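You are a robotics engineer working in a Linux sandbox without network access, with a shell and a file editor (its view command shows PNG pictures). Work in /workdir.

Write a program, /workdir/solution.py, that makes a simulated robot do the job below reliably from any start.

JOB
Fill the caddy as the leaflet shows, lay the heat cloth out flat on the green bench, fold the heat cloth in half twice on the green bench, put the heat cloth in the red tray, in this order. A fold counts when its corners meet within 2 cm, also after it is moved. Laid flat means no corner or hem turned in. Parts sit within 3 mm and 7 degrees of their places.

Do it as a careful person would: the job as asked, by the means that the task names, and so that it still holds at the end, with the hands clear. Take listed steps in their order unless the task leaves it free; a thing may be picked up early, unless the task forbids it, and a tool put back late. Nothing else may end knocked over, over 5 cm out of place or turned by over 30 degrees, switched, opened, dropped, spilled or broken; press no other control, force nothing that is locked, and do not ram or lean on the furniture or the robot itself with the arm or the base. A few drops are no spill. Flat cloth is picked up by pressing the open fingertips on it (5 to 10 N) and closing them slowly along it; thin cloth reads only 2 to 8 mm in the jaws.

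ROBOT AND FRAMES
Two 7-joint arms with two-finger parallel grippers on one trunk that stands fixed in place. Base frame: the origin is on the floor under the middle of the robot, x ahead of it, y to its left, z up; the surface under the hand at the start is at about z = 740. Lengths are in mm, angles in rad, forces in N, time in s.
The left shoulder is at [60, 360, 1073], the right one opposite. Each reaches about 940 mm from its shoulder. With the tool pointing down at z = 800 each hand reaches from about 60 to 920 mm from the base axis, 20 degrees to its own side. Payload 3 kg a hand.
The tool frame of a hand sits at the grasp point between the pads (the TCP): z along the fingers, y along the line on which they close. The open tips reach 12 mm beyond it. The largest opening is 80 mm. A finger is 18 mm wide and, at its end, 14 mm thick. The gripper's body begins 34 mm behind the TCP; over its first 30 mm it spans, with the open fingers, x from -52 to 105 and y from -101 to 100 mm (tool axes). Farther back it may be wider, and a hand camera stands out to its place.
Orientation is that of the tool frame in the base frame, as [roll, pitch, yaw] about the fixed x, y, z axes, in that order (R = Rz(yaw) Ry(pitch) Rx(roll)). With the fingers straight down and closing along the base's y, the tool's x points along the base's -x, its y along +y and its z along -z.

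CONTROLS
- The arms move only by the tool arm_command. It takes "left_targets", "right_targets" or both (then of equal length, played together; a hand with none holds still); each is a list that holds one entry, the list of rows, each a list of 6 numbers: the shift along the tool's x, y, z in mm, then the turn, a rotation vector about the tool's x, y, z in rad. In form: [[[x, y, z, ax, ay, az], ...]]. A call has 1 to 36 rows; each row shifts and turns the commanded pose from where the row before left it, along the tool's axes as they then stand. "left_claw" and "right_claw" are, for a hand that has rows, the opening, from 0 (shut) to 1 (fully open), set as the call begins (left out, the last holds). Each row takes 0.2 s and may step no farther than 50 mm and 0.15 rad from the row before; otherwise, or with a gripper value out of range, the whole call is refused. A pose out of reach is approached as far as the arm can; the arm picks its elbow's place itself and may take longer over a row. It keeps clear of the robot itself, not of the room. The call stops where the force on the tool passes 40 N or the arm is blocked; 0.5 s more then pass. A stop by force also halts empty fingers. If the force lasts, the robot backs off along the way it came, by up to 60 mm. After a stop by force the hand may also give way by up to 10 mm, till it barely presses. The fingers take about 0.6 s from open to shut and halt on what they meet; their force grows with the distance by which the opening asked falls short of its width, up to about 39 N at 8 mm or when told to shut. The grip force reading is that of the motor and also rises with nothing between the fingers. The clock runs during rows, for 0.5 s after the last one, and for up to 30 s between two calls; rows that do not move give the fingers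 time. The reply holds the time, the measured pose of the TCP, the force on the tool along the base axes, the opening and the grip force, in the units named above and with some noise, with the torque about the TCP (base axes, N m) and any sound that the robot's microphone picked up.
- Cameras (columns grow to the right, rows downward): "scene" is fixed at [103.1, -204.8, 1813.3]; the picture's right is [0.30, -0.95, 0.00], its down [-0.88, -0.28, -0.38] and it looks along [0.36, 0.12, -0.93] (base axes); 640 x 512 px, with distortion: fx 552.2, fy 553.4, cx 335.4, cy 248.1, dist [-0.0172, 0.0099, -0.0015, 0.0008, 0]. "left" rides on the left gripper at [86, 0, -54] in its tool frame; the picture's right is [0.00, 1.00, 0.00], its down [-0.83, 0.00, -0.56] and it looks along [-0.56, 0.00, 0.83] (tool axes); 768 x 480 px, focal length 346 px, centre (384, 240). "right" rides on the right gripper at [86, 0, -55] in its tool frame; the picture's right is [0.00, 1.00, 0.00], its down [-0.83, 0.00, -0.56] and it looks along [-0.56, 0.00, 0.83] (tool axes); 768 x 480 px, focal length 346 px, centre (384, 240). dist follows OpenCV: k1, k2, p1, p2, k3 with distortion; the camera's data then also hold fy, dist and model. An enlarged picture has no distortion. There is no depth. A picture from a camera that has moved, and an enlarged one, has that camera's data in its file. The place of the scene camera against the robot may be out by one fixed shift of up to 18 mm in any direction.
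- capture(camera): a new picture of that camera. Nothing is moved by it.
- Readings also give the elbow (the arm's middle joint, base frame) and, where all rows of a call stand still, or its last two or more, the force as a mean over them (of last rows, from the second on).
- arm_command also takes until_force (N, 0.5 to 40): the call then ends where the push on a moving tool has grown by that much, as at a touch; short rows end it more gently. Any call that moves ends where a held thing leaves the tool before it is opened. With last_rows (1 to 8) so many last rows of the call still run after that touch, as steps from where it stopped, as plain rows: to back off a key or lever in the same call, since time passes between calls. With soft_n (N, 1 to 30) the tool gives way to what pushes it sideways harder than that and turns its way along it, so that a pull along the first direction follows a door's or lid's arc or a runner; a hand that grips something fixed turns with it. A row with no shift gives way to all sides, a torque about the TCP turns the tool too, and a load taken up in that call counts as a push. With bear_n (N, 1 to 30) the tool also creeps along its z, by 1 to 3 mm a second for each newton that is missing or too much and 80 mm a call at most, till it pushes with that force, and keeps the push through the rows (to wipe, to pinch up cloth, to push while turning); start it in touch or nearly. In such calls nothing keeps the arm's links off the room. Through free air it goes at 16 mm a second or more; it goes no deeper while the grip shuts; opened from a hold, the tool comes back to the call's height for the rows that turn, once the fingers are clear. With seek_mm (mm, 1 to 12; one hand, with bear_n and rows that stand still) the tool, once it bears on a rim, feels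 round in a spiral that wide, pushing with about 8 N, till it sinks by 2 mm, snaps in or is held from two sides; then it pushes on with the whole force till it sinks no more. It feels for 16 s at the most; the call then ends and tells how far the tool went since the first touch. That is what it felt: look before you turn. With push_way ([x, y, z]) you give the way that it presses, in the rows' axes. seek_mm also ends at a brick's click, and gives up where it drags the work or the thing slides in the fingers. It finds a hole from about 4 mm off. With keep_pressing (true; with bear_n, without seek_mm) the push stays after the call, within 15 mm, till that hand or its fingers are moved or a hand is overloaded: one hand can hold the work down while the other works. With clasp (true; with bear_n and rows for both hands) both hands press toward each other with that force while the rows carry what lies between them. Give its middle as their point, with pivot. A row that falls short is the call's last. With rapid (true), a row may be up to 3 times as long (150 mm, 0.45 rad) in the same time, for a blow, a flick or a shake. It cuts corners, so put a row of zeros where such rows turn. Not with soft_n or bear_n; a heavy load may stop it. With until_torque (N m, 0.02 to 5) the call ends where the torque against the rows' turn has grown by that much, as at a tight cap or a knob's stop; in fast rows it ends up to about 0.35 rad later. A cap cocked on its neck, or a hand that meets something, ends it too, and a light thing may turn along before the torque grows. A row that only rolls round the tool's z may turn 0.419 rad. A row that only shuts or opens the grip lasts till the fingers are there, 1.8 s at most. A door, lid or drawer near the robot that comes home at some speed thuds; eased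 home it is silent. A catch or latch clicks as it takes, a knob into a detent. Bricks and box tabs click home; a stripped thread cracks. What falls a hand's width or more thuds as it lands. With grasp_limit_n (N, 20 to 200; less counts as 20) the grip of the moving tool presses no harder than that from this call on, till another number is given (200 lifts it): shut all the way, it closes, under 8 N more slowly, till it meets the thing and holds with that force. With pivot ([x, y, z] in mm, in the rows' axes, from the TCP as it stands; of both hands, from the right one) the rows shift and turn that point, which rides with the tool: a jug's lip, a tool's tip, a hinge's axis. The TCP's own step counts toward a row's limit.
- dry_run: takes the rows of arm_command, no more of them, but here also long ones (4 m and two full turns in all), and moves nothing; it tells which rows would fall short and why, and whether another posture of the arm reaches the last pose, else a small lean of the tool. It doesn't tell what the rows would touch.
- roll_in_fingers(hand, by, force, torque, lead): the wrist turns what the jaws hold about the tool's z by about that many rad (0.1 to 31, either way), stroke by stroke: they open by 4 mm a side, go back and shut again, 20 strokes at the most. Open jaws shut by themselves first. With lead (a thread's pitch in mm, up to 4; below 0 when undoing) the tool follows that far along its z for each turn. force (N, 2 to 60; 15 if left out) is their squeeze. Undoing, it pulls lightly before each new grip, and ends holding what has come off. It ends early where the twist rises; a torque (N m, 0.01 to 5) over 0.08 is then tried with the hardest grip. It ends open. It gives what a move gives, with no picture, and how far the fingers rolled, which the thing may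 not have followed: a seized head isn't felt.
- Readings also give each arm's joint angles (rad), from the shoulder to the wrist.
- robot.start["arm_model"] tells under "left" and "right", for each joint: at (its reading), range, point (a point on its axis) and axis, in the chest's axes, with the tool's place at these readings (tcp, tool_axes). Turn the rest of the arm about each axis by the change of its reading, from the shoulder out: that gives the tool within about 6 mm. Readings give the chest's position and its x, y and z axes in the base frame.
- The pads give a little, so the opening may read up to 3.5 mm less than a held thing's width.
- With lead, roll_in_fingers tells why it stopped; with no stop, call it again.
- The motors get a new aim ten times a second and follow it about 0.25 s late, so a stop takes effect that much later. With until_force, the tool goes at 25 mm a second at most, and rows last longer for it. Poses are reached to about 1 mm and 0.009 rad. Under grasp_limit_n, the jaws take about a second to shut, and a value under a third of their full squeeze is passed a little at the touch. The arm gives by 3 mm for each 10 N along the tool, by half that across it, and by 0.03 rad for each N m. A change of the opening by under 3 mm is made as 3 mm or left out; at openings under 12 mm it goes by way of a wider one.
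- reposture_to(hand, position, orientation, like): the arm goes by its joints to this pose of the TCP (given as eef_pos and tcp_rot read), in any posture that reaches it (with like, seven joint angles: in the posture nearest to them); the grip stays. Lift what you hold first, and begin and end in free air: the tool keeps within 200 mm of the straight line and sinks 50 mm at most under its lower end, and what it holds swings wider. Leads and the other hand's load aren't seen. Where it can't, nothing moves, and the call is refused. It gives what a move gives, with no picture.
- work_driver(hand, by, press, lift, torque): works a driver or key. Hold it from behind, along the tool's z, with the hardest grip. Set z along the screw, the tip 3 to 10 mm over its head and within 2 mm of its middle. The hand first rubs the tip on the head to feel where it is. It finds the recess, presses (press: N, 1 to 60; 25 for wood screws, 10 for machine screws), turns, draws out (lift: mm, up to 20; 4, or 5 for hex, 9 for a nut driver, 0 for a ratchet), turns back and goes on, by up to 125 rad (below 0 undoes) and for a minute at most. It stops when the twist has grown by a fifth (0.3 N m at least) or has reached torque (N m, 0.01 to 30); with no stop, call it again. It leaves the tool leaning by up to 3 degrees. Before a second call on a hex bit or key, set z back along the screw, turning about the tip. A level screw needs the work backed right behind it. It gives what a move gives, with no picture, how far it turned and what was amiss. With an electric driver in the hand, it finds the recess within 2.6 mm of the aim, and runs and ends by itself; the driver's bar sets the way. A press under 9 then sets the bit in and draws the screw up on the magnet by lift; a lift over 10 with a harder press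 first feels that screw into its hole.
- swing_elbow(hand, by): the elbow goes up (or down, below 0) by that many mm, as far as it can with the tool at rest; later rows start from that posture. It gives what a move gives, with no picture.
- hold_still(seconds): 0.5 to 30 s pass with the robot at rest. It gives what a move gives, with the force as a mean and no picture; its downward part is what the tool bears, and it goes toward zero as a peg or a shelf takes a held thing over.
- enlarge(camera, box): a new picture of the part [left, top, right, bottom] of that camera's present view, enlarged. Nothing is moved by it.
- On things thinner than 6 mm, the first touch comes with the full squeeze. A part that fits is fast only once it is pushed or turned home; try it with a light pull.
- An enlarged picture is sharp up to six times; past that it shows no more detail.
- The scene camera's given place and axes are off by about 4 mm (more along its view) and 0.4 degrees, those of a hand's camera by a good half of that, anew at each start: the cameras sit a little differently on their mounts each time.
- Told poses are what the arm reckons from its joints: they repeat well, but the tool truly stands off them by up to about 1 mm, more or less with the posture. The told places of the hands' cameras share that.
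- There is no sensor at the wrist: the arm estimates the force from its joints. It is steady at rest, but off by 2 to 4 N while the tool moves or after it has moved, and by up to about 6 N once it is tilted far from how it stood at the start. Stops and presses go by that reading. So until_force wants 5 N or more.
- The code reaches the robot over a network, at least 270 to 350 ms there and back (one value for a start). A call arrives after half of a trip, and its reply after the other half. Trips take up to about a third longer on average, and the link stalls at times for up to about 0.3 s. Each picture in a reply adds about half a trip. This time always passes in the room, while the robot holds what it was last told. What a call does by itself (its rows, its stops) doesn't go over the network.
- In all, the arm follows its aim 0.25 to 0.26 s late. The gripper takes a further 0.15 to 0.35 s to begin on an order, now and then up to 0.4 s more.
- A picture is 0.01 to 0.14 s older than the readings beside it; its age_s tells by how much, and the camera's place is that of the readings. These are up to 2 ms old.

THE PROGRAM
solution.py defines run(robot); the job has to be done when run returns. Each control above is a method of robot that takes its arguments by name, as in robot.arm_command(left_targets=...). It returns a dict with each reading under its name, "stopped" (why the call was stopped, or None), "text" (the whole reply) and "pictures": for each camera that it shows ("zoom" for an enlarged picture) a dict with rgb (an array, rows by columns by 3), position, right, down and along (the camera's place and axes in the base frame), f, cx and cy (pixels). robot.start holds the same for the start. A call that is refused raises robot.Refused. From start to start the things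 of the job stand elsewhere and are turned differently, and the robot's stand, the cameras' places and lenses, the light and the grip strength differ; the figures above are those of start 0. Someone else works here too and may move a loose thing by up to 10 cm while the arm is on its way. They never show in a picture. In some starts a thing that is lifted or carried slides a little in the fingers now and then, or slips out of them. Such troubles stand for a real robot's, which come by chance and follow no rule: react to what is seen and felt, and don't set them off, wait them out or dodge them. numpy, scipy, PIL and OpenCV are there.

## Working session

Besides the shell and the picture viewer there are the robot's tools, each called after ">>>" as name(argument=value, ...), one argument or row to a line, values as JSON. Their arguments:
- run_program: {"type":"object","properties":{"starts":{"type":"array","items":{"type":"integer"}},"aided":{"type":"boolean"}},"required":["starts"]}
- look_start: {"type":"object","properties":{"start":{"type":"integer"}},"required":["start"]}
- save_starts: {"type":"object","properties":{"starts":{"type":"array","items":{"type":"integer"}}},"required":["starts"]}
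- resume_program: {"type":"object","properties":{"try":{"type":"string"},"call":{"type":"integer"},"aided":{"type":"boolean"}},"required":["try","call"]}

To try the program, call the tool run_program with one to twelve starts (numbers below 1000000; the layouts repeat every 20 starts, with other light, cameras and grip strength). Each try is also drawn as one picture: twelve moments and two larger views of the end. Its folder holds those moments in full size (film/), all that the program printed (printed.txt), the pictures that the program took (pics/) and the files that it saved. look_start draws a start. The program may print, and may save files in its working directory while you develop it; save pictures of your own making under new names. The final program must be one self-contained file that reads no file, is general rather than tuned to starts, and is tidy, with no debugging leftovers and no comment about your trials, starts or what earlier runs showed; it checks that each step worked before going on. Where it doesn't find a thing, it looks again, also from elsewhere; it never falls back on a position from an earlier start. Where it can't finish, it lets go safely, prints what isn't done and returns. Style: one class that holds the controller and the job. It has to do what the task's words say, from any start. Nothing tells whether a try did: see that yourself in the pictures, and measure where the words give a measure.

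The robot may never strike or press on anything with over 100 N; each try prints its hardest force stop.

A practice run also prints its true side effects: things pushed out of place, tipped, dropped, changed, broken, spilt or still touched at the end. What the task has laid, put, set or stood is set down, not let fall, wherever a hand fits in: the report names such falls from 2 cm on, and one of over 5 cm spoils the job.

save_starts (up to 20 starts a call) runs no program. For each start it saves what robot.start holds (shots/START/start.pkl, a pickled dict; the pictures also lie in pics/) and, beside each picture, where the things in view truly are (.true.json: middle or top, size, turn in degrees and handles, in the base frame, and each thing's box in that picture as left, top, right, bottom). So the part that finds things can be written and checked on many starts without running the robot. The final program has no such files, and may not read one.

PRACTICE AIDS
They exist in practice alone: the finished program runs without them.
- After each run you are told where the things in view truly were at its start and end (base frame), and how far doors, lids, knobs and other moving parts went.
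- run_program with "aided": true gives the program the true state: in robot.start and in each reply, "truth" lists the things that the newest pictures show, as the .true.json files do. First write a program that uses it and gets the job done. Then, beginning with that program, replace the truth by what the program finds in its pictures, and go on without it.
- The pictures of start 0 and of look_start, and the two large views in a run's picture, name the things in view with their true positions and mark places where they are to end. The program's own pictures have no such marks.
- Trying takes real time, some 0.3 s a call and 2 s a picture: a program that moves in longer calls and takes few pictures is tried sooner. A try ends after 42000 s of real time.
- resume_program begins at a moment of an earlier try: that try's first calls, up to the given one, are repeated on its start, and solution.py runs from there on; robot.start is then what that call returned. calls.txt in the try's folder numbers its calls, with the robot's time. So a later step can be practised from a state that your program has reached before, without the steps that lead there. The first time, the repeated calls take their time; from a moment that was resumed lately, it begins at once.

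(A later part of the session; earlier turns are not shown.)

```bash
cd /workdir && cat src/10_vision.py
```

```text
"""Fill the stringer caddy, spread the heat cloth, fold it twice and put it in the red tray.

Lengths are in mm and angles in degrees, in the robot's base frame, unless said otherwise.
"""
from contextlib import suppress
from itertools import combinations, product
from types import SimpleNamespace as Record

import cv2
import numpy as np
from scipy.ndimage import binary_fill_holes, map_coordinates, minimum_filter1d
from scipy.optimize import least_squares
from scipy.spatial import KDTree
from scipy.spatial.transform import Rotation

BENCH = 740.0
UP = np.array([0.0, 0.0, 1.0])

# The caddy in its own frame: x along the rows, y toward the row of tubes.
CADDY_HALF = (85.0, 55.0)
CADDY_TOP = BENCH + 34
HOLE_FLOOR = BENCH + 8
TUBE_HOLES = [(-63.0, 28.0), (-21.0, 28.0), (21.0, 28.0), (63.0, 28.0)]
DOTS = [(x, 7.0) for x, _ in TUBE_HOLES]
CANDLE_HOLES = [(-60.0, -28.0), (-20.0, -28.0)]
BLOCK_HOLE = (19.0, -28.0)
GLUE_HOLE = (60.0, -28.0)
HOLE_RADII = [11.9] * 4 + [9.7, 9.7, 14.0, 14.9]
TUBE_COLOURS = ('red', 'black', 'blue', 'green')

# Per kind of part: the band of heights that shows its colour, and the heights to grip it at.
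TUBE = Record(radius=11.1, height=114.0, band=(101.5, 113.2), grips=(90, 100, 108), square=False)
PARTS = {
    **{colour: TUBE for colour in TUBE_COLOURS},
    'candle': Record(radius=9.0, height=85.0, band=(0.0, 74.8), grips=(58, 65, 72), square=False),
    'block': Record(radius=12.8, height=50.0, band=(0.3, 49.6), grips=(43, 46, 50), square=True),
    'glue': Record(radius=13.8, height=88.0, band=(0.0, 62.0), grips=(57, 61, 65), square=False),
}

# Ranges of log(red/green), log(blue/green) and log(green), each relative to the bench's own.
COLOURS = {
    'red': ((0.7, 9), (-0.17, 0.5), (-9, 9)),
    'black': ((0.02, 0.4), (0.05, 0.48), (-9, -0.15)),
    'blue': ((-0.5, 0.15), (0.48, 9), (-9, 9)),
    'green': ((-9, 0.02), (-9, -0.27), (-9, 9)),
    'candle': ((0.06, 0.36), (0.01, 0.38), (-0.6, 9)),
    'block': ((0.14, 0.45), (-0.25, 0.2), (-0.85, 9)),
    'glue': ((-9, -0.05), (0.38, 9), (-9, 9)),
    'wood': ((0.35, 0.75), (-0.42, -0.07), (-0.4, 9)),
    'paper': ((0.12, 0.38), (0.0, 0.28), (-0.45, 9)),
    'cloth': ((0.14, 0.62), (-0.35, 0.3), (-9, 9)),
    'bench': ((-0.22, 0.1), (-0.15, 0.27), (-9, 9)),
}


# ---------------------------------------------------------------- geometry

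def heading(angle):
    """Level unit vector(s) at the given angle from the x axis."""
    a = np.radians(angle)
    return np.stack([np.cos(a), np.sin(a)], -1)


def bearing(vector):
    return np.degrees(np.arctan2(vector[1], vector[0]))


def wrap(angle, period=360):
    return (angle + period / 2) % period - period / 2


def norm(vector):
    return np.linalg.norm(vector, axis=-1)


def unit(vector):
    return vector / np.maximum(norm(vector), 1e-9)[..., None]


def across(vector):
    """The level vector turned a quarter turn to the left."""
    return np.stack([-vector[..., 1], vector[..., 0]], -1)


def turned(points, angle):
    points = np.asarray(points, float)
    cos, sin = heading(angle)
    return points * cos + across(points) * sin


def placed(points, pose):
    """Points of a thing's own frame in the base frame, for its pose (x, y, angle)."""
    return turned(points, pose[2]) + np.asarray(pose[:2])


def at(points, height):
    points = np.asarray(points, float)[..., :2]
    return np.concatenate([points, np.broadcast_to(height, points.shape[:-1])[..., None]], -1)


def ring(radius, count=32, square=False):
    """Points on a circle or on a square (radius: a half side or two), and their outward normals."""
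    if not square:
        normals = heading(np.arange(count) * 360 / count)
        return normals * radius, normals
    normals = np.repeat(heading(np.arange(4) * 90), count // 4, 0)
    along = np.tile(np.linspace(-0.85, 0.85, count // 4), 4)[:, None]
    return (normals + across(normals) * along) * radius, normals


def box(pose, low, high):
    """The corners of a rectangle that is given in a pose's own frame."""
    return placed([low, (high[0], low[1]), high, (low[0], high[1])], pose)


def gap(corners, points):
    """How far points lie outside a convex polygon, by its sides; negative inside."""
    normals = unit(across(np.roll(corners, -1, 0) - corners))
    normals *= np.sign(((corners - corners.mean(0)) * normals).sum(1))[:, None]
    return (points[..., :2] @ normals.T - (corners * normals).sum(1)).max(-1)


def grid(low, high, step):
    xs, ys = np.arange(low[0], high[0], step), np.arange(low[1], high[1], step)
    return np.stack(np.meshgrid(xs, ys, indexing='ij'), -1).astype(float)


# ---------------------------------------------------------------- pictures

def tints(rgb):
    """Per pixel: log(red/green), log(blue/green) and log(green)."""
    log = np.log(cv2.GaussianBlur(rgb, (0, 0), 0.8) + 6)
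    return np.dstack([log[..., 0] - log[..., 1], log[..., 2] - log[..., 1], log[..., 1]])


def make_view(picture, tool, opening):
    """A picture with its camera, and a mask of the pixels that the hand's own fingers leave free."""
    rgb = picture['rgb'].astype(np.float32)
    axes = np.stack([picture['right'], picture['down'], picture['along']], 1).astype(float)
    view = Record(rgb=rgb, tints=tints(rgb), told=(np.array(picture['position'], float), axes),
                  focal=picture['f'], centre=np.array([picture['cx'], picture['cy']]) - 0.5,
                  free=np.ones(rgb.shape[:2], np.float32), cast=None, maps={})
    mount(view, np.zeros(6))
    section = [(-3, 15), (17, 15), (17, -7), (29, -23), (29, -40), (8, -40), (-3, -7)]
    for side in (-1, 1):
        finger = [(x, side * (opening / 2 + y), z) for x in (-13, 13) for y, z in section]
        hide(view, tool[0] + tool[1].apply(finger))
    return view


def hide(view, points):
    """Leave the part of a picture that a convex thing covers out of all measuring."""
    if ((points - view.position) @ view.axes[:, 2]).min() > 5:
        cv2.fillConvexPoly(view.free, cv2.convexHull(project(view, points).astype(np.int32)), 0)


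def mount(view, error):
    """Set the camera's place from the told one and its mounting error (shift in mm, turn in rad)."""
    position, axes = view.told
    view.position = position + axes @ error[:3]
    view.axes = axes @ Rotation.from_rotvec(error[3:]).as_matrix()


def project(view, points):
    local = (points - view.position) @ view.axes
    return view.centre + view.focal * local[..., :2] / np.maximum(local[..., 2:], 1.0)


def unproject(view, pixels, height):
    """Where the rays through the pixels meet the level plane at that height."""
    rays = at((pixels - view.centre) / view.focal, 1.0) @ view.axes.T
    reach = (height - view.position[2]) / np.minimum(rays[..., 2], -1e-3)
    return view.position[:2] + rays[..., :2] * reach[..., None]


def sample(view, image, points):
    """The image's values at points of the room; zero outside the picture."""
    pixels = project(view, points).astype(np.float32).reshape(-1, 2)
    padded = np.concatenate([pixels, np.zeros((-len(pixels) % 1024, 2), np.float32)])
    values = cv2.remap(image, padded.reshape(-1, 1024, 2), None, cv2.INTER_LINEAR)
    return values.reshape(len(padded), -1)[:len(pixels)].reshape(points.shape[:-1] + image.shape[2:])


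def colour_cast(views):
    """The tints of the bench, which fills most of the work area, where it mirrors the sky least."""
    area = at(grid((380, -250), (700, 500), 6), BENCH)
    seen = np.concatenate([sample(v, v.tints, area)[sample(v, v.free, area) > 0.99] for v in views])
    rough = np.median(seen[seen[:, 0] < np.percentile(seen[:, 0], 40)], 0)
    seen = seen[(np.abs(seen - rough) < (0.15, 0.3, 9)).all(1)]
    return np.median(seen[seen[:, 1] < np.percentile(seen[:, 1], 30)], 0)


def coloured(view, name):
    """Per pixel, from 0 to 1, how well it has the named colour."""
    if name not in view.maps:
        low, high = np.array(COLOURS[name]).T
        relative = view.tints - view.cast
        inside = np.minimum(relative - low, high - relative) / (0.06, 0.06, 0.2) + 0.5
        glare = (view.rgb[..., :2].min(-1) > 249) * (name in ('block', 'candle', 'cloth', 'paper'))
        view.maps[name] = np.clip(inside.min(-1), glare, 1).astype(np.float32)
    return view.maps[name]


def blend(views, name, points):
    """The mean match with a colour at the points over the views, and how many views see them."""
    seen = [sample(v, v.free, points) for v in views]
    total = sum(sample(v, coloured(v, name), points) * s for v, s in zip(views, seen))
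    return total / np.maximum(sum(seen), 0.5), sum(seen)


def grown(mask, radius):
    """A mask grown by a radius in cells, or shrunk where that is negative."""
    if radius < 0:
        return ~grown(~mask, -radius)
    return cv2.distanceTransform(np.uint8(~mask), cv2.DIST_L2, cv2.DIST_MASK_PRECISE) <= radius


def opened(mask, radius):
    return grown(grown(mask, -radius), radius)


def largest(mask):
    """The largest connected part of a mask."""
    count, labels, stats, _ = cv2.connectedComponentsWithStats(np.uint8(mask))
    return labels == 1 + stats[1:, cv2.CC_STAT_AREA].argmax() if count > 1 else mask


def match_pattern(cells, maps, pattern, angles):
    """The pose at which a level pattern best fits maps of the cells, and that fit from 0 to 1.

    For points of its own frame, the pattern gives one set of weights, for or against, for each map.
    """
    step = cells[1, 0, 0] - cells[0, 0, 0]
    count = int(230 / step)
    patch = grid((-count, -count), (count + 1, count + 1), 1) * step
    best = (None, -1.0)
    for angle in angles:
        scores = 1
        for values, weights in zip(maps, pattern(turned(patch, -angle))):
            kernel = (weights / np.abs(weights).sum()).astype(np.float32)
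            scores *= 0.5 + cv2.filter2D(np.float32(values - 0.5), -1, kernel, borderType=cv2.BORDER_CONSTANT)
        if scores.max() > best[1]:
            best = (np.append(cells.reshape(-1, 2)[scores.argmax()], angle), float(scores.max()))
    return best


def match_colour(views, name, heights, weights, cells, angles, bench):
    """The pose on the bench at which a level pattern of weights best fits a colour seen at all heights."""
    blends = [blend(views, name, at(cells, height)) for height in heights]
    colour = np.min([np.where(seen > 0.5, match, 0.5) for match, seen in blends], 0) * (gap(bench, cells) < -10)
    return match_pattern(cells, [colour], lambda points: [weights(points)], angles)[0]


def find_edges(view, points, normals, reach, darker=False):
    """Along each level normal, the offset of the strongest edge within reach, and its strength."""
    pixel = np.median(norm(points - view.position)) / view.focal
    step = max(pixel / 2, reach / 24)
    offsets = np.arange(-int(reach / step) - 3, int(reach / step) + 4) * step
    line = points[:, None] + at(normals, 0.0)[:, None] * offsets[:, None]
    colours = cv2.GaussianBlur(sample(view, view.rgb, line), (0, 1), 1.5)
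    change = (colours[:, 4:] - colours[:, :-4]) / (colours.mean((1, 2))[:, None, None] + 20)
    strength = norm(change) + (0 if darker else 2 * norm(change - change.mean(-1, keepdims=True)))
    if darker:
        strength *= change.sum(-1) < 0
    rows, peak = np.arange(len(points)), 1 + strength[:, 1:-1].argmax(1)
    before, top, after = (strength[rows, peak + i] for i in (-1, 0, 1))
    shift = np.clip((after - before) / (2 * (2 * top - before - after) + 1e-9), -1, 1)
    usable = (sample(view, view.free, line).min(1) > 0.99) & (top >= np.maximum(before, after))
    return offsets[peak + 2] + shift * step, top * usable


def fit_outline(views, outline, pose, reaches, darker=False):
    """Move a pose till outline(view, pose) lies on edges. Also gives the seen share that does."""
    pose = np.array(pose, float)
    for reach in reaches:
        rows, offsets, weights = [], [], []
        for view in views:
            points, normals = outline(view, pose)
            offset, strength = find_edges(view, points, normals, reach, darker)
            lever = np.radians((across(points[:, :2] - pose[:2]) * normals).sum(1))
            rows.append(np.column_stack([normals, lever]))
            offsets.append(offset)
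            weights.append(np.clip(strength / 0.15 - 0.3, 0, 1))
        rows, offsets, weights = map(np.concatenate, (rows, offsets, weights))
        change = np.zeros(3)
        for width in np.geomspace(reach, reach / 6, 6):
            robust = weights / (1 + ((offsets - rows @ change) / width) ** 2) ** 2
            change = np.linalg.solve((rows.T * robust) @ rows + 1e-3 * np.eye(3), (rows.T * robust) @ offsets)
        pose += change
    seen = sum(sample(view, view.free, outline(view, pose)[0]).sum() for view in views)
    on_edge = (weights > 0.3) & (np.abs(offsets - rows @ change) < reach / 2)
    return pose, float(on_edge.sum() / max(seen, len(on_edge) / 4))


# ---------------------------------------------------------------- the caddy and the parts

def caddy_outline(_, pose):
    """The edges of the caddy's top face, with normals that point away from the bare wood."""
    rings = [ring(np.array(CADDY_HALF), 64, square=True)]
    centres = TUBE_HOLES + CANDLE_HOLES + [BLOCK_HOLE, GLUE_HOLE] + DOTS
    for centre, radius in zip(centres, HOLE_RADII + [4.5] * 4):
        points, normals = ring(radius, 24 if radius > 5 else 12, square=centre == BLOCK_HOLE)
        rings.append((points + centre, -normals))
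    points, normals = (np.concatenate(each) for each in zip(*rings))
    return at(placed(points, pose), CADDY_TOP), turned(normals, pose[2])


def caddy_weights(points):
    outside = (np.abs(points) - CADDY_HALF).max(-1)
    weights = 1.0 * (outside < 0) - 1.0 * ((outside >= 0) & (outside < 12))
    for centre, radius in zip(TUBE_HOLES + CANDLE_HOLES + [BLOCK_HOLE, GLUE_HOLE], HOLE_RADII):
        weights[norm(points - centre) < radius] = -2
    return weights


def find_caddy(views, bench, low, high):
    """The caddy's pose within an area, and the share of its edges that is seen there."""
    rough = match_colour(views, 'wood', [CADDY_TOP], caddy_weights, grid(low, high, 3), range(0, 360, 6), bench)
    fits = [fit_outline(views, caddy_outline, rough + (0, 0, turn), (7, 5, 3, 2), True) for turn in (0, 180)]
    return max(fits, key=lambda fit: fit[1])


def calibrate(views, pose):
    """The camera's mounting error and the caddy's pose from close views of the caddy, or None."""
    def misfit(values):
        points, normals = caddy_outline(None, values[6:9])
        points = points[:, :2] + values[9] * normals  # blur makes the bright wood look a little wider
        errors = [values[:6] / (1, 1, 2, 0.0017, 0.0017, 0.0017)]  # the mount is never far out
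        for view, (pixels, good) in zip(views, edges):
            mount(view, values[:6])
            errors.append(((unproject(view, pixels, CADDY_TOP) - points) * normals).sum(1)[good])
        return np.concatenate(errors)

    values = np.r_[np.zeros(6), pose, 0]
    for reach, limit in ((4.0, 4.0), (2.0, 1.5), (2.0, 0.8)):
        edges = []
        for view in views:
            mount(view, values[:6])
            points, normals = caddy_outline(view, fit_outline([view], caddy_outline, pose, (8, 5, 3, 2), True)[0])
            offset, strength = find_edges(view, points, normals, reach, True)
            good = (strength > 0.1) & (np.abs(offset) < limit)
            edges.append((project(view, points + at(normals, 0.0) * offset[:, None]), good))
        values = least_squares(misfit, values, x_scale=[1] * 3 + [0.003] * 3 + [1] * 4).x
    sound = np.mean([good for _, good in edges]) > 0.6 and np.median(np.abs(misfit(values))) < 0.3
    return (values[:6], values[6:9]) if sound else None


def dot_colours(views, pose):
    """The colour of the dot beside each tube hole."""
    points = at(placed(DOTS, pose), CADDY_TOP)
    red, blue, green = (blend(views, name, points)[0] for name in ('red', 'blue', 'green'))
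    names = ['black'] * 4
    for name, match in (('red', red), ('blue', blue), ('green', green)):
        names[int(match.argmax())] = name
    return names


def part_outline(view, part, places, angle=0.0, foot=BENCH):
    """The outline of the coloured band of upright parts as a view sees it: points and normals."""
    places = np.asarray(places, float)[..., None, :]
    points, normals = (turned(each, angle) for each in ring(part.radius, 24, part.square))
    away = unit(places - view.position[:2])
    low, high = foot + np.array(part.band)
    heights = np.where((normals * (places + points - view.position[:2])).sum(-1) > 0, high, low)
    rims = at(places + points, heights)
    normals = np.broadcast_to(normals, rims.shape[:-1] + (2,))
    if part.square or high - low < 20:
        return rims, normals
    sides = np.concatenate([across(away)] * 4 + [-across(away)] * 4, -2)
    flanks = at(places + sides * part.radius, np.tile(np.linspace(low, high, 6)[1:5], 2))
    return np.concatenate([rims, flanks], -2), np.concatenate([normals, sides], -2)


def part_scores(views, name, places, angle=0.0, foot=BENCH):
    """For each place, from about 0 to 1, how well the views agree that the part stands there."""
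    total = count = 0
    for view in views:
        points, normals = part_outline(view, PARTS[name], places, angle, foot)
        margin = np.clip(2.5 * norm(points[0, 0] - view.position) / view.focal, 1.5, 3.5)
        inner, outer = (points + at(normals, 0.0) * offset for offset in (-margin, margin))
        seen = sample(view, view.free, outer) * sample(view, view.free, inner)
        step = norm((sample(view, view.tints, inner) - sample(view, view.tints, outer)) / (0.12, 0.12, 0.45))
        inside, outside = (sample(view, coloured(view, name), each) for each in (inner, outer))
        if name == 'glue':  # its nozzle and label are white
            inside = np.maximum(inside, 0.6 * sample(view, coloured(view, 'candle'), inner))
        total = total + inside * (1 - 0.5 * outside) * np.minimum(step, 1) * seen
        count = count + seen
    support = total / np.maximum(count, min(len(views), 2) * 0.8)
    weakest = support[..., :24].reshape(-1, 4, 6).mean(-1).min(-1)
    return 0.6 * support.mean(-1) + 0.4 * weakest


def find_parts(views, name, places, count=1, apart=22, foot=BENCH):
    """The likeliest of the places for an upright part, as (pose, score), best first."""
    part = PARTS[name]
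    for share, probes in ((0.1, 2), (0.35, 6)):
        rim = at(places[:, None] + ring(part.radius - 3.5, probes)[0], foot + part.band[1])
        places = places[blend(views, name, rim)[0].mean(-1) > share] if len(places) else places
    if not len(places):
        return []
    angles = np.arange(0, 90, 10) if part.square else [0]
    scores = np.array([part_scores(views, name, places, angle, foot) for angle in angles])
    if name in ('block', 'candle') and apart > part.radius:  # folds of the cloth can look like these
        around = at(places[:, None] + ring(part.radius + 14, 12)[0], foot + part.band[1])
        scores *= 1 - 0.7 * blend(views, 'cloth', around)[0].mean(-1)
    found = []
    for _ in range(count):
        turn, index = np.unravel_index(scores.argmax(), scores.shape)
        found.append((np.append(places[index], angles[turn]), float(scores[turn, index])))
        scores[:, norm(places - places[index]) < apart] = 0
    return found


def fit_part(view, name, pose, foot=BENCH):
    """The exact pose of a part near a rough one, and from 0 to 1 how sure that is."""
    def outline(seen_from, trial):
        return part_outline(seen_from, PARTS[name], trial[:2], trial[2], foot)

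    found = find_parts([view], name, grid(pose[:2] - 9, pose[:2] + 9.5, 1).reshape(-1, 2), 3, 4, foot)
    fits = [fit_outline([view], outline, rough, (3, 2, 1.2)) for rough in [pose] + [each for each, _ in found]]
    return max(((fit, 0.6 * share + 0.4 * part_scores([view], name, fit[None, :2], fit[2], foot)[0])
                for fit, share in fits), key=lambda fit: fit[1])


def top_shows(views, name, pose, foot):
    """From 0 to 1, how well the top of an upright part has its colour."""
    rim = placed(ring(PARTS[name].radius - 4, 8)[0], pose)
    return blend(views, name, at(rim, foot + PARTS[name].band[1]))[0].mean()


def find_lying(views, name, cells, allowed=True):
    """The pose of the middle of a part that lies on the bench, and how well it fits there."""
    part = PARTS[name]
    half = np.array([part.band[1] / 2, part.radius])
    points = at(cells, BENCH + part.radius)
    colour, seen = blend(views, name, points)
    mean = sum(sample(v, v.tints - v.cast, points) * sample(v, v.free, points)[..., None] for v in views)
    levels = np.uint8(np.clip(128 + mean / np.maximum(seen, 0.5)[..., None] * (100, 100, 30), 0, 255))
    around = cv2.medianBlur(levels, 2 * int(45 / (cells[1, 0, 0] - cells[0, 0, 0])) + 1)
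    stands_out = np.clip(norm(levels - np.float32(around)) / 10 - 0.6, 0, 1)

    def pattern(local):
        outside = (np.abs(local) - half).max(-1)
        band = (outside < -1) & (local[..., 0] > part.band[0] - half[0])
        return 1.0 * (outside < -1), -1.0 * ((outside > 2) & (outside < 9)), 1.0 * band

    def outline(_, pose):
        rim, normals = ring(half, 48, square=True)
        return at(placed(rim, pose), BENCH + part.radius), turned(normals, pose[2])

    pose, score = match_pattern(cells, [stands_out, stands_out, colour * allowed], pattern, range(0, 360, 6))
    return fit_outline(views, outline, pose, (4, 3, 2))[0], score


def top_forward(view, name, pose):
    """The pose of a lying part, turned so that it points from its foot to its cap, wick or nozzle."""
    part = PARTS[name]

    def top_likeness(trial):
        patch = grid((-24, -15), (14, 15.1), 0.5) + (part.band[1] / 2, 0)
        colours = sample(view, np.log(view.rgb + 10), at(placed(patch, trial), BENCH + part.radius))
        if part is TUBE:  # the cap ends in a step of colour
            profile = colours[:, 14:47].mean(1)
            return norm(profile[20:38] - profile[14:32]).max()
        profile, side = colours[53:61].mean(0), 7 if name == 'candle' else 22
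        return max(min(norm(profile[i] - profile[i - side]), norm(profile[i] - profile[i + side]))
                   for i in range(26, 35))

    return max((pose, pose + (0, 0, 180)), key=top_likeness)


def find_leaflet(views, bench):
    """The middle of the leaflet's front foot, with the direction in which it leans back."""
    def weights(points):
        depth, side = points[..., 0], np.abs(points[..., 1])
        foot, before = (depth > 0) & (depth < 12), (depth < 0) & (depth > -14)
        return 1.0 * (foot & (side < 205)) - (before & (side < 225)) - 2 * (foot & (side > 215))
    cells = grid((450, -450), (1000, 800), 4)
    return match_colour(views, 'paper', [BENCH + 3], weights, cells, range(-40, 41, 2), bench)


def find_tray(views, bench):
    def weights(points):
        outside = np.abs(points).max(-1) - 115
        return 1.0 * ((outside < 0) & (outside > -30)) - ((outside >= 0) & (outside < 20))
    cells = grid((200, -750), (900, 100), 3)
    return match_colour(views, 'red', [BENCH + 2, BENCH + 30], weights, cells, range(-44, 46, 2), bench)


def find_bench(views):
    """The corners of the part of the green bench that the views show."""
    cells = grid((150, -800), (1150, 800), 5)
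    green = opened(blend(views, 'bench', at(cells, BENCH))[0] > 0.6, 4)
    top = cells[green & largest(grown(green, 6))].astype(np.float32)
    return cv2.boxPoints(cv2.minAreaRect(top)).astype(float)


def heap(views, cells):
    """The cells that the cloth covers: its colour, over more room than any part takes."""
    step = cells[1, 0, 0] - cells[0, 0, 0]
    return grown(opened(blend(views, 'cloth', at(cells, BENCH + 10))[0] > 0.5, 24 / step), 12 / step)
```

```bash
cd /workdir && cat dev/hooks.py dev/run_fold.py dev/run_all.py dev/lab_base.py dev/mk.sh dev/L2.sh dev/steps.py; cat /tmp/b.py; ls runs | tail -15
```

```text
# ---- dev hooks (not in the final file)
import os, pickle, time, traceback
np.set_printoptions(precision=2, suppress=True, linewidth=200)
def _note(self, *a):
    with open('log.txt', 'a') as f: f.write(f"[{self.readings['t']:.0f}] " + ' '.join(str(np.round(x, 2) if isinstance(x, (float, np.floating)) else x) for x in a).replace('array', '').replace('np.float64', '') + '\n')
Job.note = _note
def _trace(name, show=lambda s, r, a: ''):
    f = getattr(Job, name)
    def g(self, *a, **k):
        r = f(self, *a, **k); t = show(self, r, a)
        if t is not None: self.note(name, t)
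        return r
    setattr(Job, name, g)
def _odd(s, r, a):
    extra = [l for l in s.readings['text'].split('\n') if not l.startswith(('t:', 'left_', 'right_', 'stops so far', 'chest', 'left joints', 'right joints'))]
    if r is False and 'as much as was asked' not in str(extra): return (extra, [(h, s.pose(h).round(), np.atleast_2d(a[0][h])[-1].round()) for h in a[0]])
_trace('move', _odd)
_trace('can_follow', lambda s, r, a: None if r else 'no')
_trace('reset_posture')
_look = Job.look
def _keep(self, hand, *a, **k):
    v = _look(self, hand, *a, **k); self.nv = getattr(self, 'nv', 0) + 1
    os.makedirs('views', exist_ok=True)
    pickle.dump(dict(png=cv2.imencode('.png', v.rgb.astype(np.uint8))[1], hand=hand, told=v.told, focal=v.focal, centre=v.centre, cast=v.cast, err=self.cameras[hand].error,
                     pose=self.pose(hand), poses={h: self.pose(h) for h in SHOULDERS}, width=self.width(hand), t=self.readings['t'], truth=getattr(self.robot, 'last_truth', None),
                     known={k: getattr(self, k, None) for k in ('caddy', 'leaflet', 'bench', 'tray')}), open(f'views/{self.nv:03d}.pkl', 'wb'))
    return v
Job.look = _keep
class Spy:
    def __init__(s, robot): s.r = robot; s.last_truth = None; s.Refused = robot.Refused; s.start = robot.start
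    def __getattr__(s, n):
        f = getattr(s.r, n)
        def g(**k):
            r = f(**k)
            if n in ('capture', 'enlarge') and r.get('truth') is not None: s.last_truth = r['truth']
            return r
        return g
def ortho(cloth):
    pts = at(cloth.cells, BENCH + np.where(cloth.mask, cv2.GaussianBlur(cloth.heights, (0, 0), 2), 1.5))
    v = cloth.views[-1]; im = sample(v, v.rgb, pts); free = sample(v, v.free, pts) > 0.99
    for v in cloth.views[:-1]:
        im[~free] = sample(v, v.rgb, pts)[~free]; free |= sample(v, v.free, pts) > 0.99
    im = im * 170 / np.percentile(im[cloth.mask].max(-1), 80)
    return np.ascontiguousarray(np.clip(im, 0, 255).astype(np.uint8)[::-1, ::-1])
def _show(self, cloth, plan, tag=''):
    os.makedirs('steps', exist_ok=True); self.ns = getattr(self, 'ns', 0) + 1
    im = ortho(cloth); n = im.shape[0]
    px = lambda p: tuple(int(round(n - 1 - a)) for a in ((np.asarray(p)[:2] - cloth.cells[0, 0]) / 1.25)[::-1])
    truth = [t for t in (getattr(self.robot, 'last_truth', None) or []) if 'own_corners' in t]
    pickle.dump(dict(cloth={k: v for k, v in vars(cloth).items() if k not in ('views', 'cells')}, origin=cloth.cells[0, 0], shape=cloth.cells.shape, im=cv2.imencode('.jpg', im, [1, 95])[1], truth=truth and truth[0],
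                     plan=plan, view=self.nv, t=self.readings['t'], known={k: getattr(self, k, None) for k in ('caddy', 'leaflet', 'bench', 'tray', 'square')}), open(f'steps/{self.ns:02d}.pkl', 'wb'))
    for t in truth:
        for i, c in enumerate(t['own_corners']): cv2.circle(im, px(c), 3, (0, 255, 255), -1); cv2.putText(im, str(i), px(np.array(c[:2]) + (4, -4)), 0, 0.6, (0, 255, 255), 2)
    for hand, p in (plan.pinches.items() if plan else []):
        d = across(heading(p.along)) * p.opening / 2
        cv2.line(im, px(p.place - d), px(p.place + d), (255, 0, 255) if hand == 'left' else (255, 255, 0), 2)
    if hasattr(plan, 'stroke'):
        cv2.arrowedLine(im, px(plan.poses[plan.hand]), px(plan.poses[plan.hand] + plan.stroke), (255, 0, 255) if plan.hand == 'left' else (255, 255, 0), 2)
        for h, p in plan.pinches.items(): cv2.circle(im, px(p.place), 6, (255, 0, 255) if h == 'left' else (255, 255, 0), 1)
    cv2.putText(im, f"{self.ns} t{self.readings['t']:.0f} {cloth.share:.2f} {tag}", (4, 20), 0, 0.7, (255, 255, 255), 2)
    cv2.imwrite(f'steps/{self.ns:02d}.png', im[..., ::-1])
    self.note('STEP', self.ns, truth and np.round(truth[0]['own_corners']).tolist(), plan and {h: (p.round(), round(plan.pinches[h].opening)) for h, p in plan.poses.items()})
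Job.show = _show
def save_state(job): pickle.dump({k: v for k, v in vars(job).items() if k not in ('robot', 'readings')}, open('state.pkl', 'wb'))
def restore(robot, src):
    job = Job(Spy(robot)); n = os.getcwd().split('start')[-1]
    vars(job).update(pickle.load(open(f'/workdir/runs/{src}_start{n}/state.pkl', 'rb'))); job.nv = job.ns = 0; job.parking['right'][1] = max(job.tray[1] - 60, -480)
    return job
def guarded(job, f):
    try: f(job)
    except Unfinished as e: job.note('UNFINISHED', e)
    except Exception: job.note(traceback.format_exc()); print('CRASH')
    job.note('end')
def corners_now(job):
    job.robot.capture(camera='left')
    t = [t for t in job.robot.last_truth if 'own_corners' in t]
    return np.array(t[0]['own_corners']) if t else None
_trace('grip', lambda s, r, a: (s.readings['stopped'], [(h, s.pose(h)[:3], s.force(h), s.width(h)) for h in a[0]]) if s.readings['stopped'] else None)
def _truth(self):
    t = [t for t in (self.robot.capture(camera='scene').get('truth') or []) if 'own_corners' in t] if self.robot.start.get('truth') else []
    if not t: return None
    c = np.array(t[0]['own_corners']); d = sorted(round(float(norm(a - b))) for a, b in combinations(c, 2))
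    if d[-1] < 120 or d[1] < 60: return (c - c[0] * (1, 1, 0) - (0, 0, 741)).astype(int).tolist() if d[-1] < 120 else '', d[-1:] if d[-1] < 120 else d[:2]
    return c.astype(int).tolist(), d
Job.truth = _truth
def exp(job):
    job.home = job.tray.copy()
    if job.cameras['right'].cast is None: job.see_tray()
    job.align_camera('left')
    job.finish(job.see_cloth(job.square[:2])); job.note('ALL DONE')
def run(robot): guarded(restore(robot, '043'), exp)
def body(job):
    job.fill_caddy(); save_state(job); job.note('CADDY DONE')
    job.tidy_cloth(); job.note('ALL DONE')
def run(robot): guarded(Job(Spy(robot)), body)
def C4(job):
    t = [t for t in job.robot.capture(camera='scene')['truth'] if 'own_corners' in t]
    return np.array(t[0]['own_corners'])
class Lab:
    def __init__(s, job):
        s.job = job; s.c = c = C4(job); a, b = (c[0] + c[3])[:2] / 2, (c[1] + c[2])[:2] / 2
        s.u = unit(b - a); s.v = across(s.u); s.mid = (c[2] + c[3])[:2] / 2
        job.note('start', s.uv(c))
    def uv(s, c): return np.c_[(c[:, :2] - s.mid) @ s.u, (c[:, :2] - s.mid) @ s.v, c[:, 2] - 741][[0, 3, 1, 2]].round().astype(int).tolist()
    def P(s, h, v, z=0, u=0, pitch=0, roll=0, turn=0):
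        place = s.mid + s.v * v + s.u * u
        return pose_with(FINGERTIP, at(place, BENCH + z + 9 * abs(np.sin(np.radians(pitch)))), tool_pose(place, 0, bearing(s.u) + OUTWARD[h] + turn, pitch, roll))
    def state(s, tag, hand='right', half=75):
        j = s.job
        j.note(tag, [(j.pose(h)[2].round(1), j.width(h)) for h in SHOULDERS], s.uv(C4(j)), 'view', j.nv + 1)
        j.look(hand, at(j.pose(hand), min(j.pose(hand)[2] - 10, BENCH + 10) if j.pose(hand)[2] < 830 else j.pose(hand)[2] - 30), half)
    def drag(s, h, d, F=5):
        j = s.job; j.grip([h], None, rows=3, bear_n=F)
        j.move({h: j.pose(h) + np.r_[s.v * d, 0, 0, 0, 0]}, step=3, rest=2, bear_n=F)
    def pinch(s, h, pose, to, F=7, high=6, show=False):
        j = s.job; j.touch({h: pose}, {h: high}); j.grip([h], None, rows=3, bear_n=F); pressed = {h: j.pose(h)}
        if show: s.state('pressed ')
        j.grip([h], to, rows=2, bear_n=F)
        if show: s.state('arched')
        j.shut_on_ridge(pressed)
    def lay(s, poses, fins, place=(530., -90, -30), rest=7):
        j = s.job; H = list(SHOULDERS); place = np.array(place)
        paths = folding_paths(Record(poses=poses, pinches={h: Record(fin=fins[h]) for h in H}), place, rest)
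        def rel(tag):
            c = C4(j); m, a, _ = j.line()
            j.note(tag, [j.width(h) for h in H], np.c_[turned(c[:, :2] - m, -a), c[:, 2] - 741][[0, 3, 2, 1]].astype(int).tolist(), max(round(float(norm(a - b))) for a, b in combinations(c, 2)))
        for first, last, step, rest in ((0, 1, 15, 0), (1, 3, 30, 4), (3, 5, 35, 0), (5, 7, 18, 0)):
            j.move({hand: path[first:last] for hand, path in paths.items()}, step=step, rest=rest)
            if last in (3, 7): rel('hang' if last == 3 else 'laid')
        j.grip(H, 30, rows=2)
        j.move({hand: path[7:] for hand, path in paths.items()}, step=4, rest=2)
        j.move({h: j.pose(h) + (0, 0, 25, 0, 0, 0) for h in H}, step=5, rest=2); rel('FOLDED')
        j.note('end view', j.nv + 1); j.look('right', at(j.pose('right'), BENCH + 10), 110)
def run(robot):
    guarded(restore(robot, '043'), lambda job: exp(job, Lab(job)))
#!/bin/bash
cd /workdir; cat dev/lab_base.py - > dev/run_lab2.py; cp dev/run_lab2.py /tmp/lab_$(ls runs | tail -1).py; ./build.sh run_lab2
#!/bin/bash
cd /workdir; a=""; for r in "$@"; do d=$(ls -d runs/$r* | tail -1); grep -v "end$\|\] grip\|\] pressed\|STEP\|cloth (" $d/log.txt | cut -d' ' -f2- | cut -c1-220 | tr -d "'"; a="$a $r:$(grep ' view ' $d/log.txt | awk '{print $NF}' | paste -sd,)"; done
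C=${C:-6} W=${W:-260} python dev/Z.py $a
exec(open('/workdir/dev/V.py').read().split("if __name__")[0])
def sload(f):
    d=pickle.load(open(f,'rb')); c=Record(**d['cloth']); n=d['shape']
    c.cells=d['origin']+np.stack(np.meshgrid(np.arange(n[0]),np.arange(n[1]),indexing='ij'),-1)*1.25
    c.im=cv2.imdecode(d['im'],1); c.d=d
    c.px=lambda p: tuple(int(round(n[0]-1-a)) for a in ((np.asarray(p)[:2]-d['origin'])/1.25)[::-1])
    return c
import sys,glob,pickle; sys.path[:0]=['/workdir','/workdir/dev']
from solution import *
exec(open('/workdir/dev/steps.py').read())
rows=[]
for st in ('01','03'):
    c=sload(f'/workdir/runs/077_start116/steps/{st}.pkl'); t=np.array(c.d['truth']['own_corners'])
    for n in (c.d['view']-2,c.d['view']):
        v=vload(f'/workdir/runs/077_start116/views/{n:03d}.pkl') if 'vload' in globals() else load(f'/workdir/runs/077_start116/views/{n:03d}.pkl')
        print(n,v.position.round(),v.focal)
        ims=[]
        for p in t:
            g=grid(p[:2]-20,p[:2]+20,0.2); im=np.clip(sample(v,v.rgb,at(g,p[2]+0.8)),0,255).astype(np.uint8)[::-1,::-1].copy()
            for q in t: cv2.circle(im,tuple(int(a) for a in (100-(q[:2]-p[:2])*5)[::-1]),2,(255,0,0),-1)
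            for q in c.outline[norm(c.outline-p[:2])<30]: cv2.circle(im,tuple(int(a) for a in (100-(q-p[:2])*5)[::-1]),1,(0,0,255),-1)
            ims.append(im)
        rows.append(np.hstack(ims))
cv2.imwrite('/workdir/v/m.png',np.vstack([np.hstack(rows[:2]),np.hstack(rows[2:])])[...,::-1])
063_start116
064_start116
065_start116
066_start116
067_start116
068_start116
069_start116
070_start116
071_start116
072_start116
073_start116
074_start116
075_start116
076_start116
077_start116
```

```bash
cd /workdir && cat dev/V.py | head -40; sed -i "s#v=vload(f'/workdir/runs/077_start116/views/{n:03d}.pkl') if .*#v=vload('077',n)#" /tmp/b.py && python /tmp/b.py
```

```text
import sys,glob,pickle,time,os
sys.path.insert(0,'/workdir/dev')
for _f in sorted(glob.glob('/workdir/src/[123]*.py')): exec(open(_f).read())
np.set_printoptions(precision=2,suppress=True,linewidth=200)
def rundir(r): return sorted(glob.glob(f'/workdir/runs/{r}'))[-1] if glob.glob(f'/workdir/runs/{r}') else sorted(glob.glob(f'/workdir/runs/{r}*'))[-1]
def vload(r,n):
    d=pickle.load(open(f'{rundir(r)}/views/{n:03d}.pkl','rb')); p,A=d['told']
    v=make_view(dict(rgb=cv2.imdecode(d['png'],1),position=p,right=A[:,0],down=A[:,1],along=A[:,2],f=d['focal'],cx=d['centre'][0]+.5,cy=d['centre'][1]+.5),(d['pose'][:3],orientation(d['pose'])),d['width'])
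    v.cast=d['cast']; mount(v,d['err']); v.d=d; v.n=n; return v
def nviews(r): return len(glob.glob(f'{rundir(r)}/views/*.pkl'))
def sheet(ims,cols,W,name='/workdir/v/m.png'):
    ims=[cv2.resize(np.clip(i,0,255).astype(np.uint8),(W,int(i.shape[0]*W/i.shape[1])),interpolation=cv2.INTER_AREA) for i in ims]; H=max(i.shape[0] for i in ims)
    M=np.zeros((H*((len(ims)+cols-1)//cols),W*cols,3),np.uint8)
    for k,i in enumerate(ims): M[k//cols*H:k//cols*H+i.shape[0],k%cols*W:(k%cols+1)*W]=i if i.ndim==3 else i[...,None]
    cv2.imwrite(name,M[:,:,::-1])
def dots(im,px,col=(255,255,0),r=1):
    for p in np.reshape(px,(-1,2)): cv2.circle(im,(int(round(p[0])),int(round(p[1]))),r,col,-1)
    return im
def caption(im,t,s=0.9):
    im=np.ascontiguousarray(np.clip(im,0,255).astype(np.uint8)); cv2.putText(im,str(t),(5,int(28*s)),0,s,(255,255,0),2); return im
if __name__=='__main__':
    r=sys.argv[1]; ns=eval(f'list(range(1,{nviews(r)}+1))[{sys.argv[2]}]') if ':' in sys.argv[2] else [int(a) for a in sys.argv[2:]]
    V=[vload(r,n) for n in ns]; sheet([caption(v.rgb,f"{v.n} t{v.d['t']:.0f}") for v in V],int(os.environ.get('C',3)),int(os.environ.get('W',480)))
3 [ 629.  -43. 1231.] 501.5
5 [ 547.  -93. 1231.] 499.6
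6 [ 678.    8. 1232.] 500.3
8 [ 597.  -43. 1230.] 499.6
```

View /workdir/v/m.png

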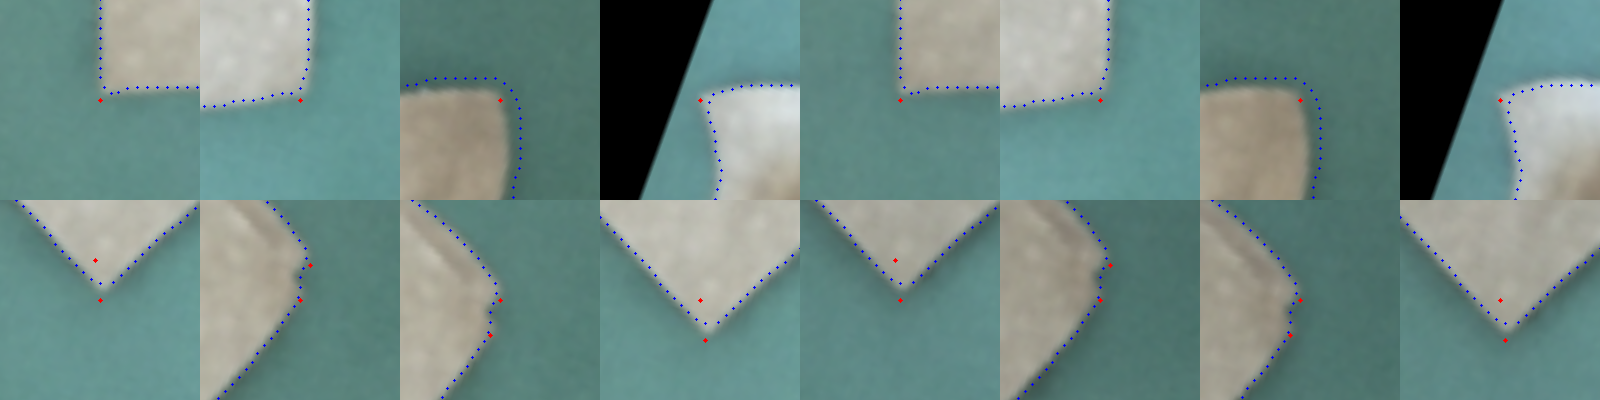

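```bash
cd /workdir; ls /tmp/lab_* ; cat dev/run_lab2.py | tail -30
```

```text
/tmp/lab_073_start116.py
/tmp/lab_074_start116.py
/tmp/lab_075_start116.py
    def lay(s, poses, fins, place=(530., -90, -30), rest=7):
        j = s.job; H = list(SHOULDERS); place = np.array(place)
        paths = folding_paths(Record(poses=poses, pinches={h: Record(fin=fins[h]) for h in H}), place, rest)
        def rel(tag):
            c = C4(j); m, a, _ = j.line()
            j.note(tag, [j.width(h) for h in H], np.c_[turned(c[:, :2] - m, -a), c[:, 2] - 741][[0, 3, 2, 1]].astype(int).tolist(), max(round(float(norm(a - b))) for a, b in combinations(c, 2)))
        for first, last, step, rest in ((0, 1, 15, 0), (1, 3, 30, 4), (3, 5, 35, 0), (5, 7, 18, 0)):
            j.move({hand: path[first:last] for hand, path in paths.items()}, step=step, rest=rest)
            if last in (3, 7): rel('hang' if last == 3 else 'laid')
        j.grip(H, 30, rows=2)
        j.move({hand: path[7:] for hand, path in paths.items()}, step=4, rest=2)
        j.move({h: j.pose(h) + (0, 0, 25, 0, 0, 0) for h in H}, step=5, rest=2); rel('FOLDED')
        j.note('end view', j.nv + 1); j.look('right', at(j.pose('right'), BENCH + 10), 110)
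def run(robot):
    guarded(restore(robot, '043'), lambda job: exp(job, Lab(job)))
def exp(job, L):
    R, S = 'right', 'left'
    U = lambda v: -2.75 * (1 - v / 165) - 1.5 * v / 165
    job.move({R: job.way(R, job.pose(R), L.P(R, 146, 30), 960)}, opening=42, rest=1)
    L.pinch(R, L.P(R, 146, u=U(146)), 17); L.state('146')
    for v in (104, 60, 16):
        job.grip([R], 34, rows=2)
        job.move({R: [job.pose(R) + (0, 0, 9, 0, 0, 0), L.P(R, v, 14, u=U(v))]}, step=8, rest=1)
        if v == 16: L.state('over')
        L.pinch(R, L.P(R, v, u=U(v)), 14, show=v == 16); L.state(str(v))
    poses = {R: L.P(R, 16, u=U(16)), S: L.P(S, 146, u=U(146))}
    job.move({S: job.way(S, job.pose(S), L.P(S, 146, 30), 960)}, opening=30, rest=1)
    L.pinch(S, poses[S], 14)
    job.move({h: p + (0, 0, 30, 0, 0, 0) for h, p in poses.items()}, step=6, rest=2); L.state('lifted')
    L.lay(poses, {R: 16, S: 16})
```

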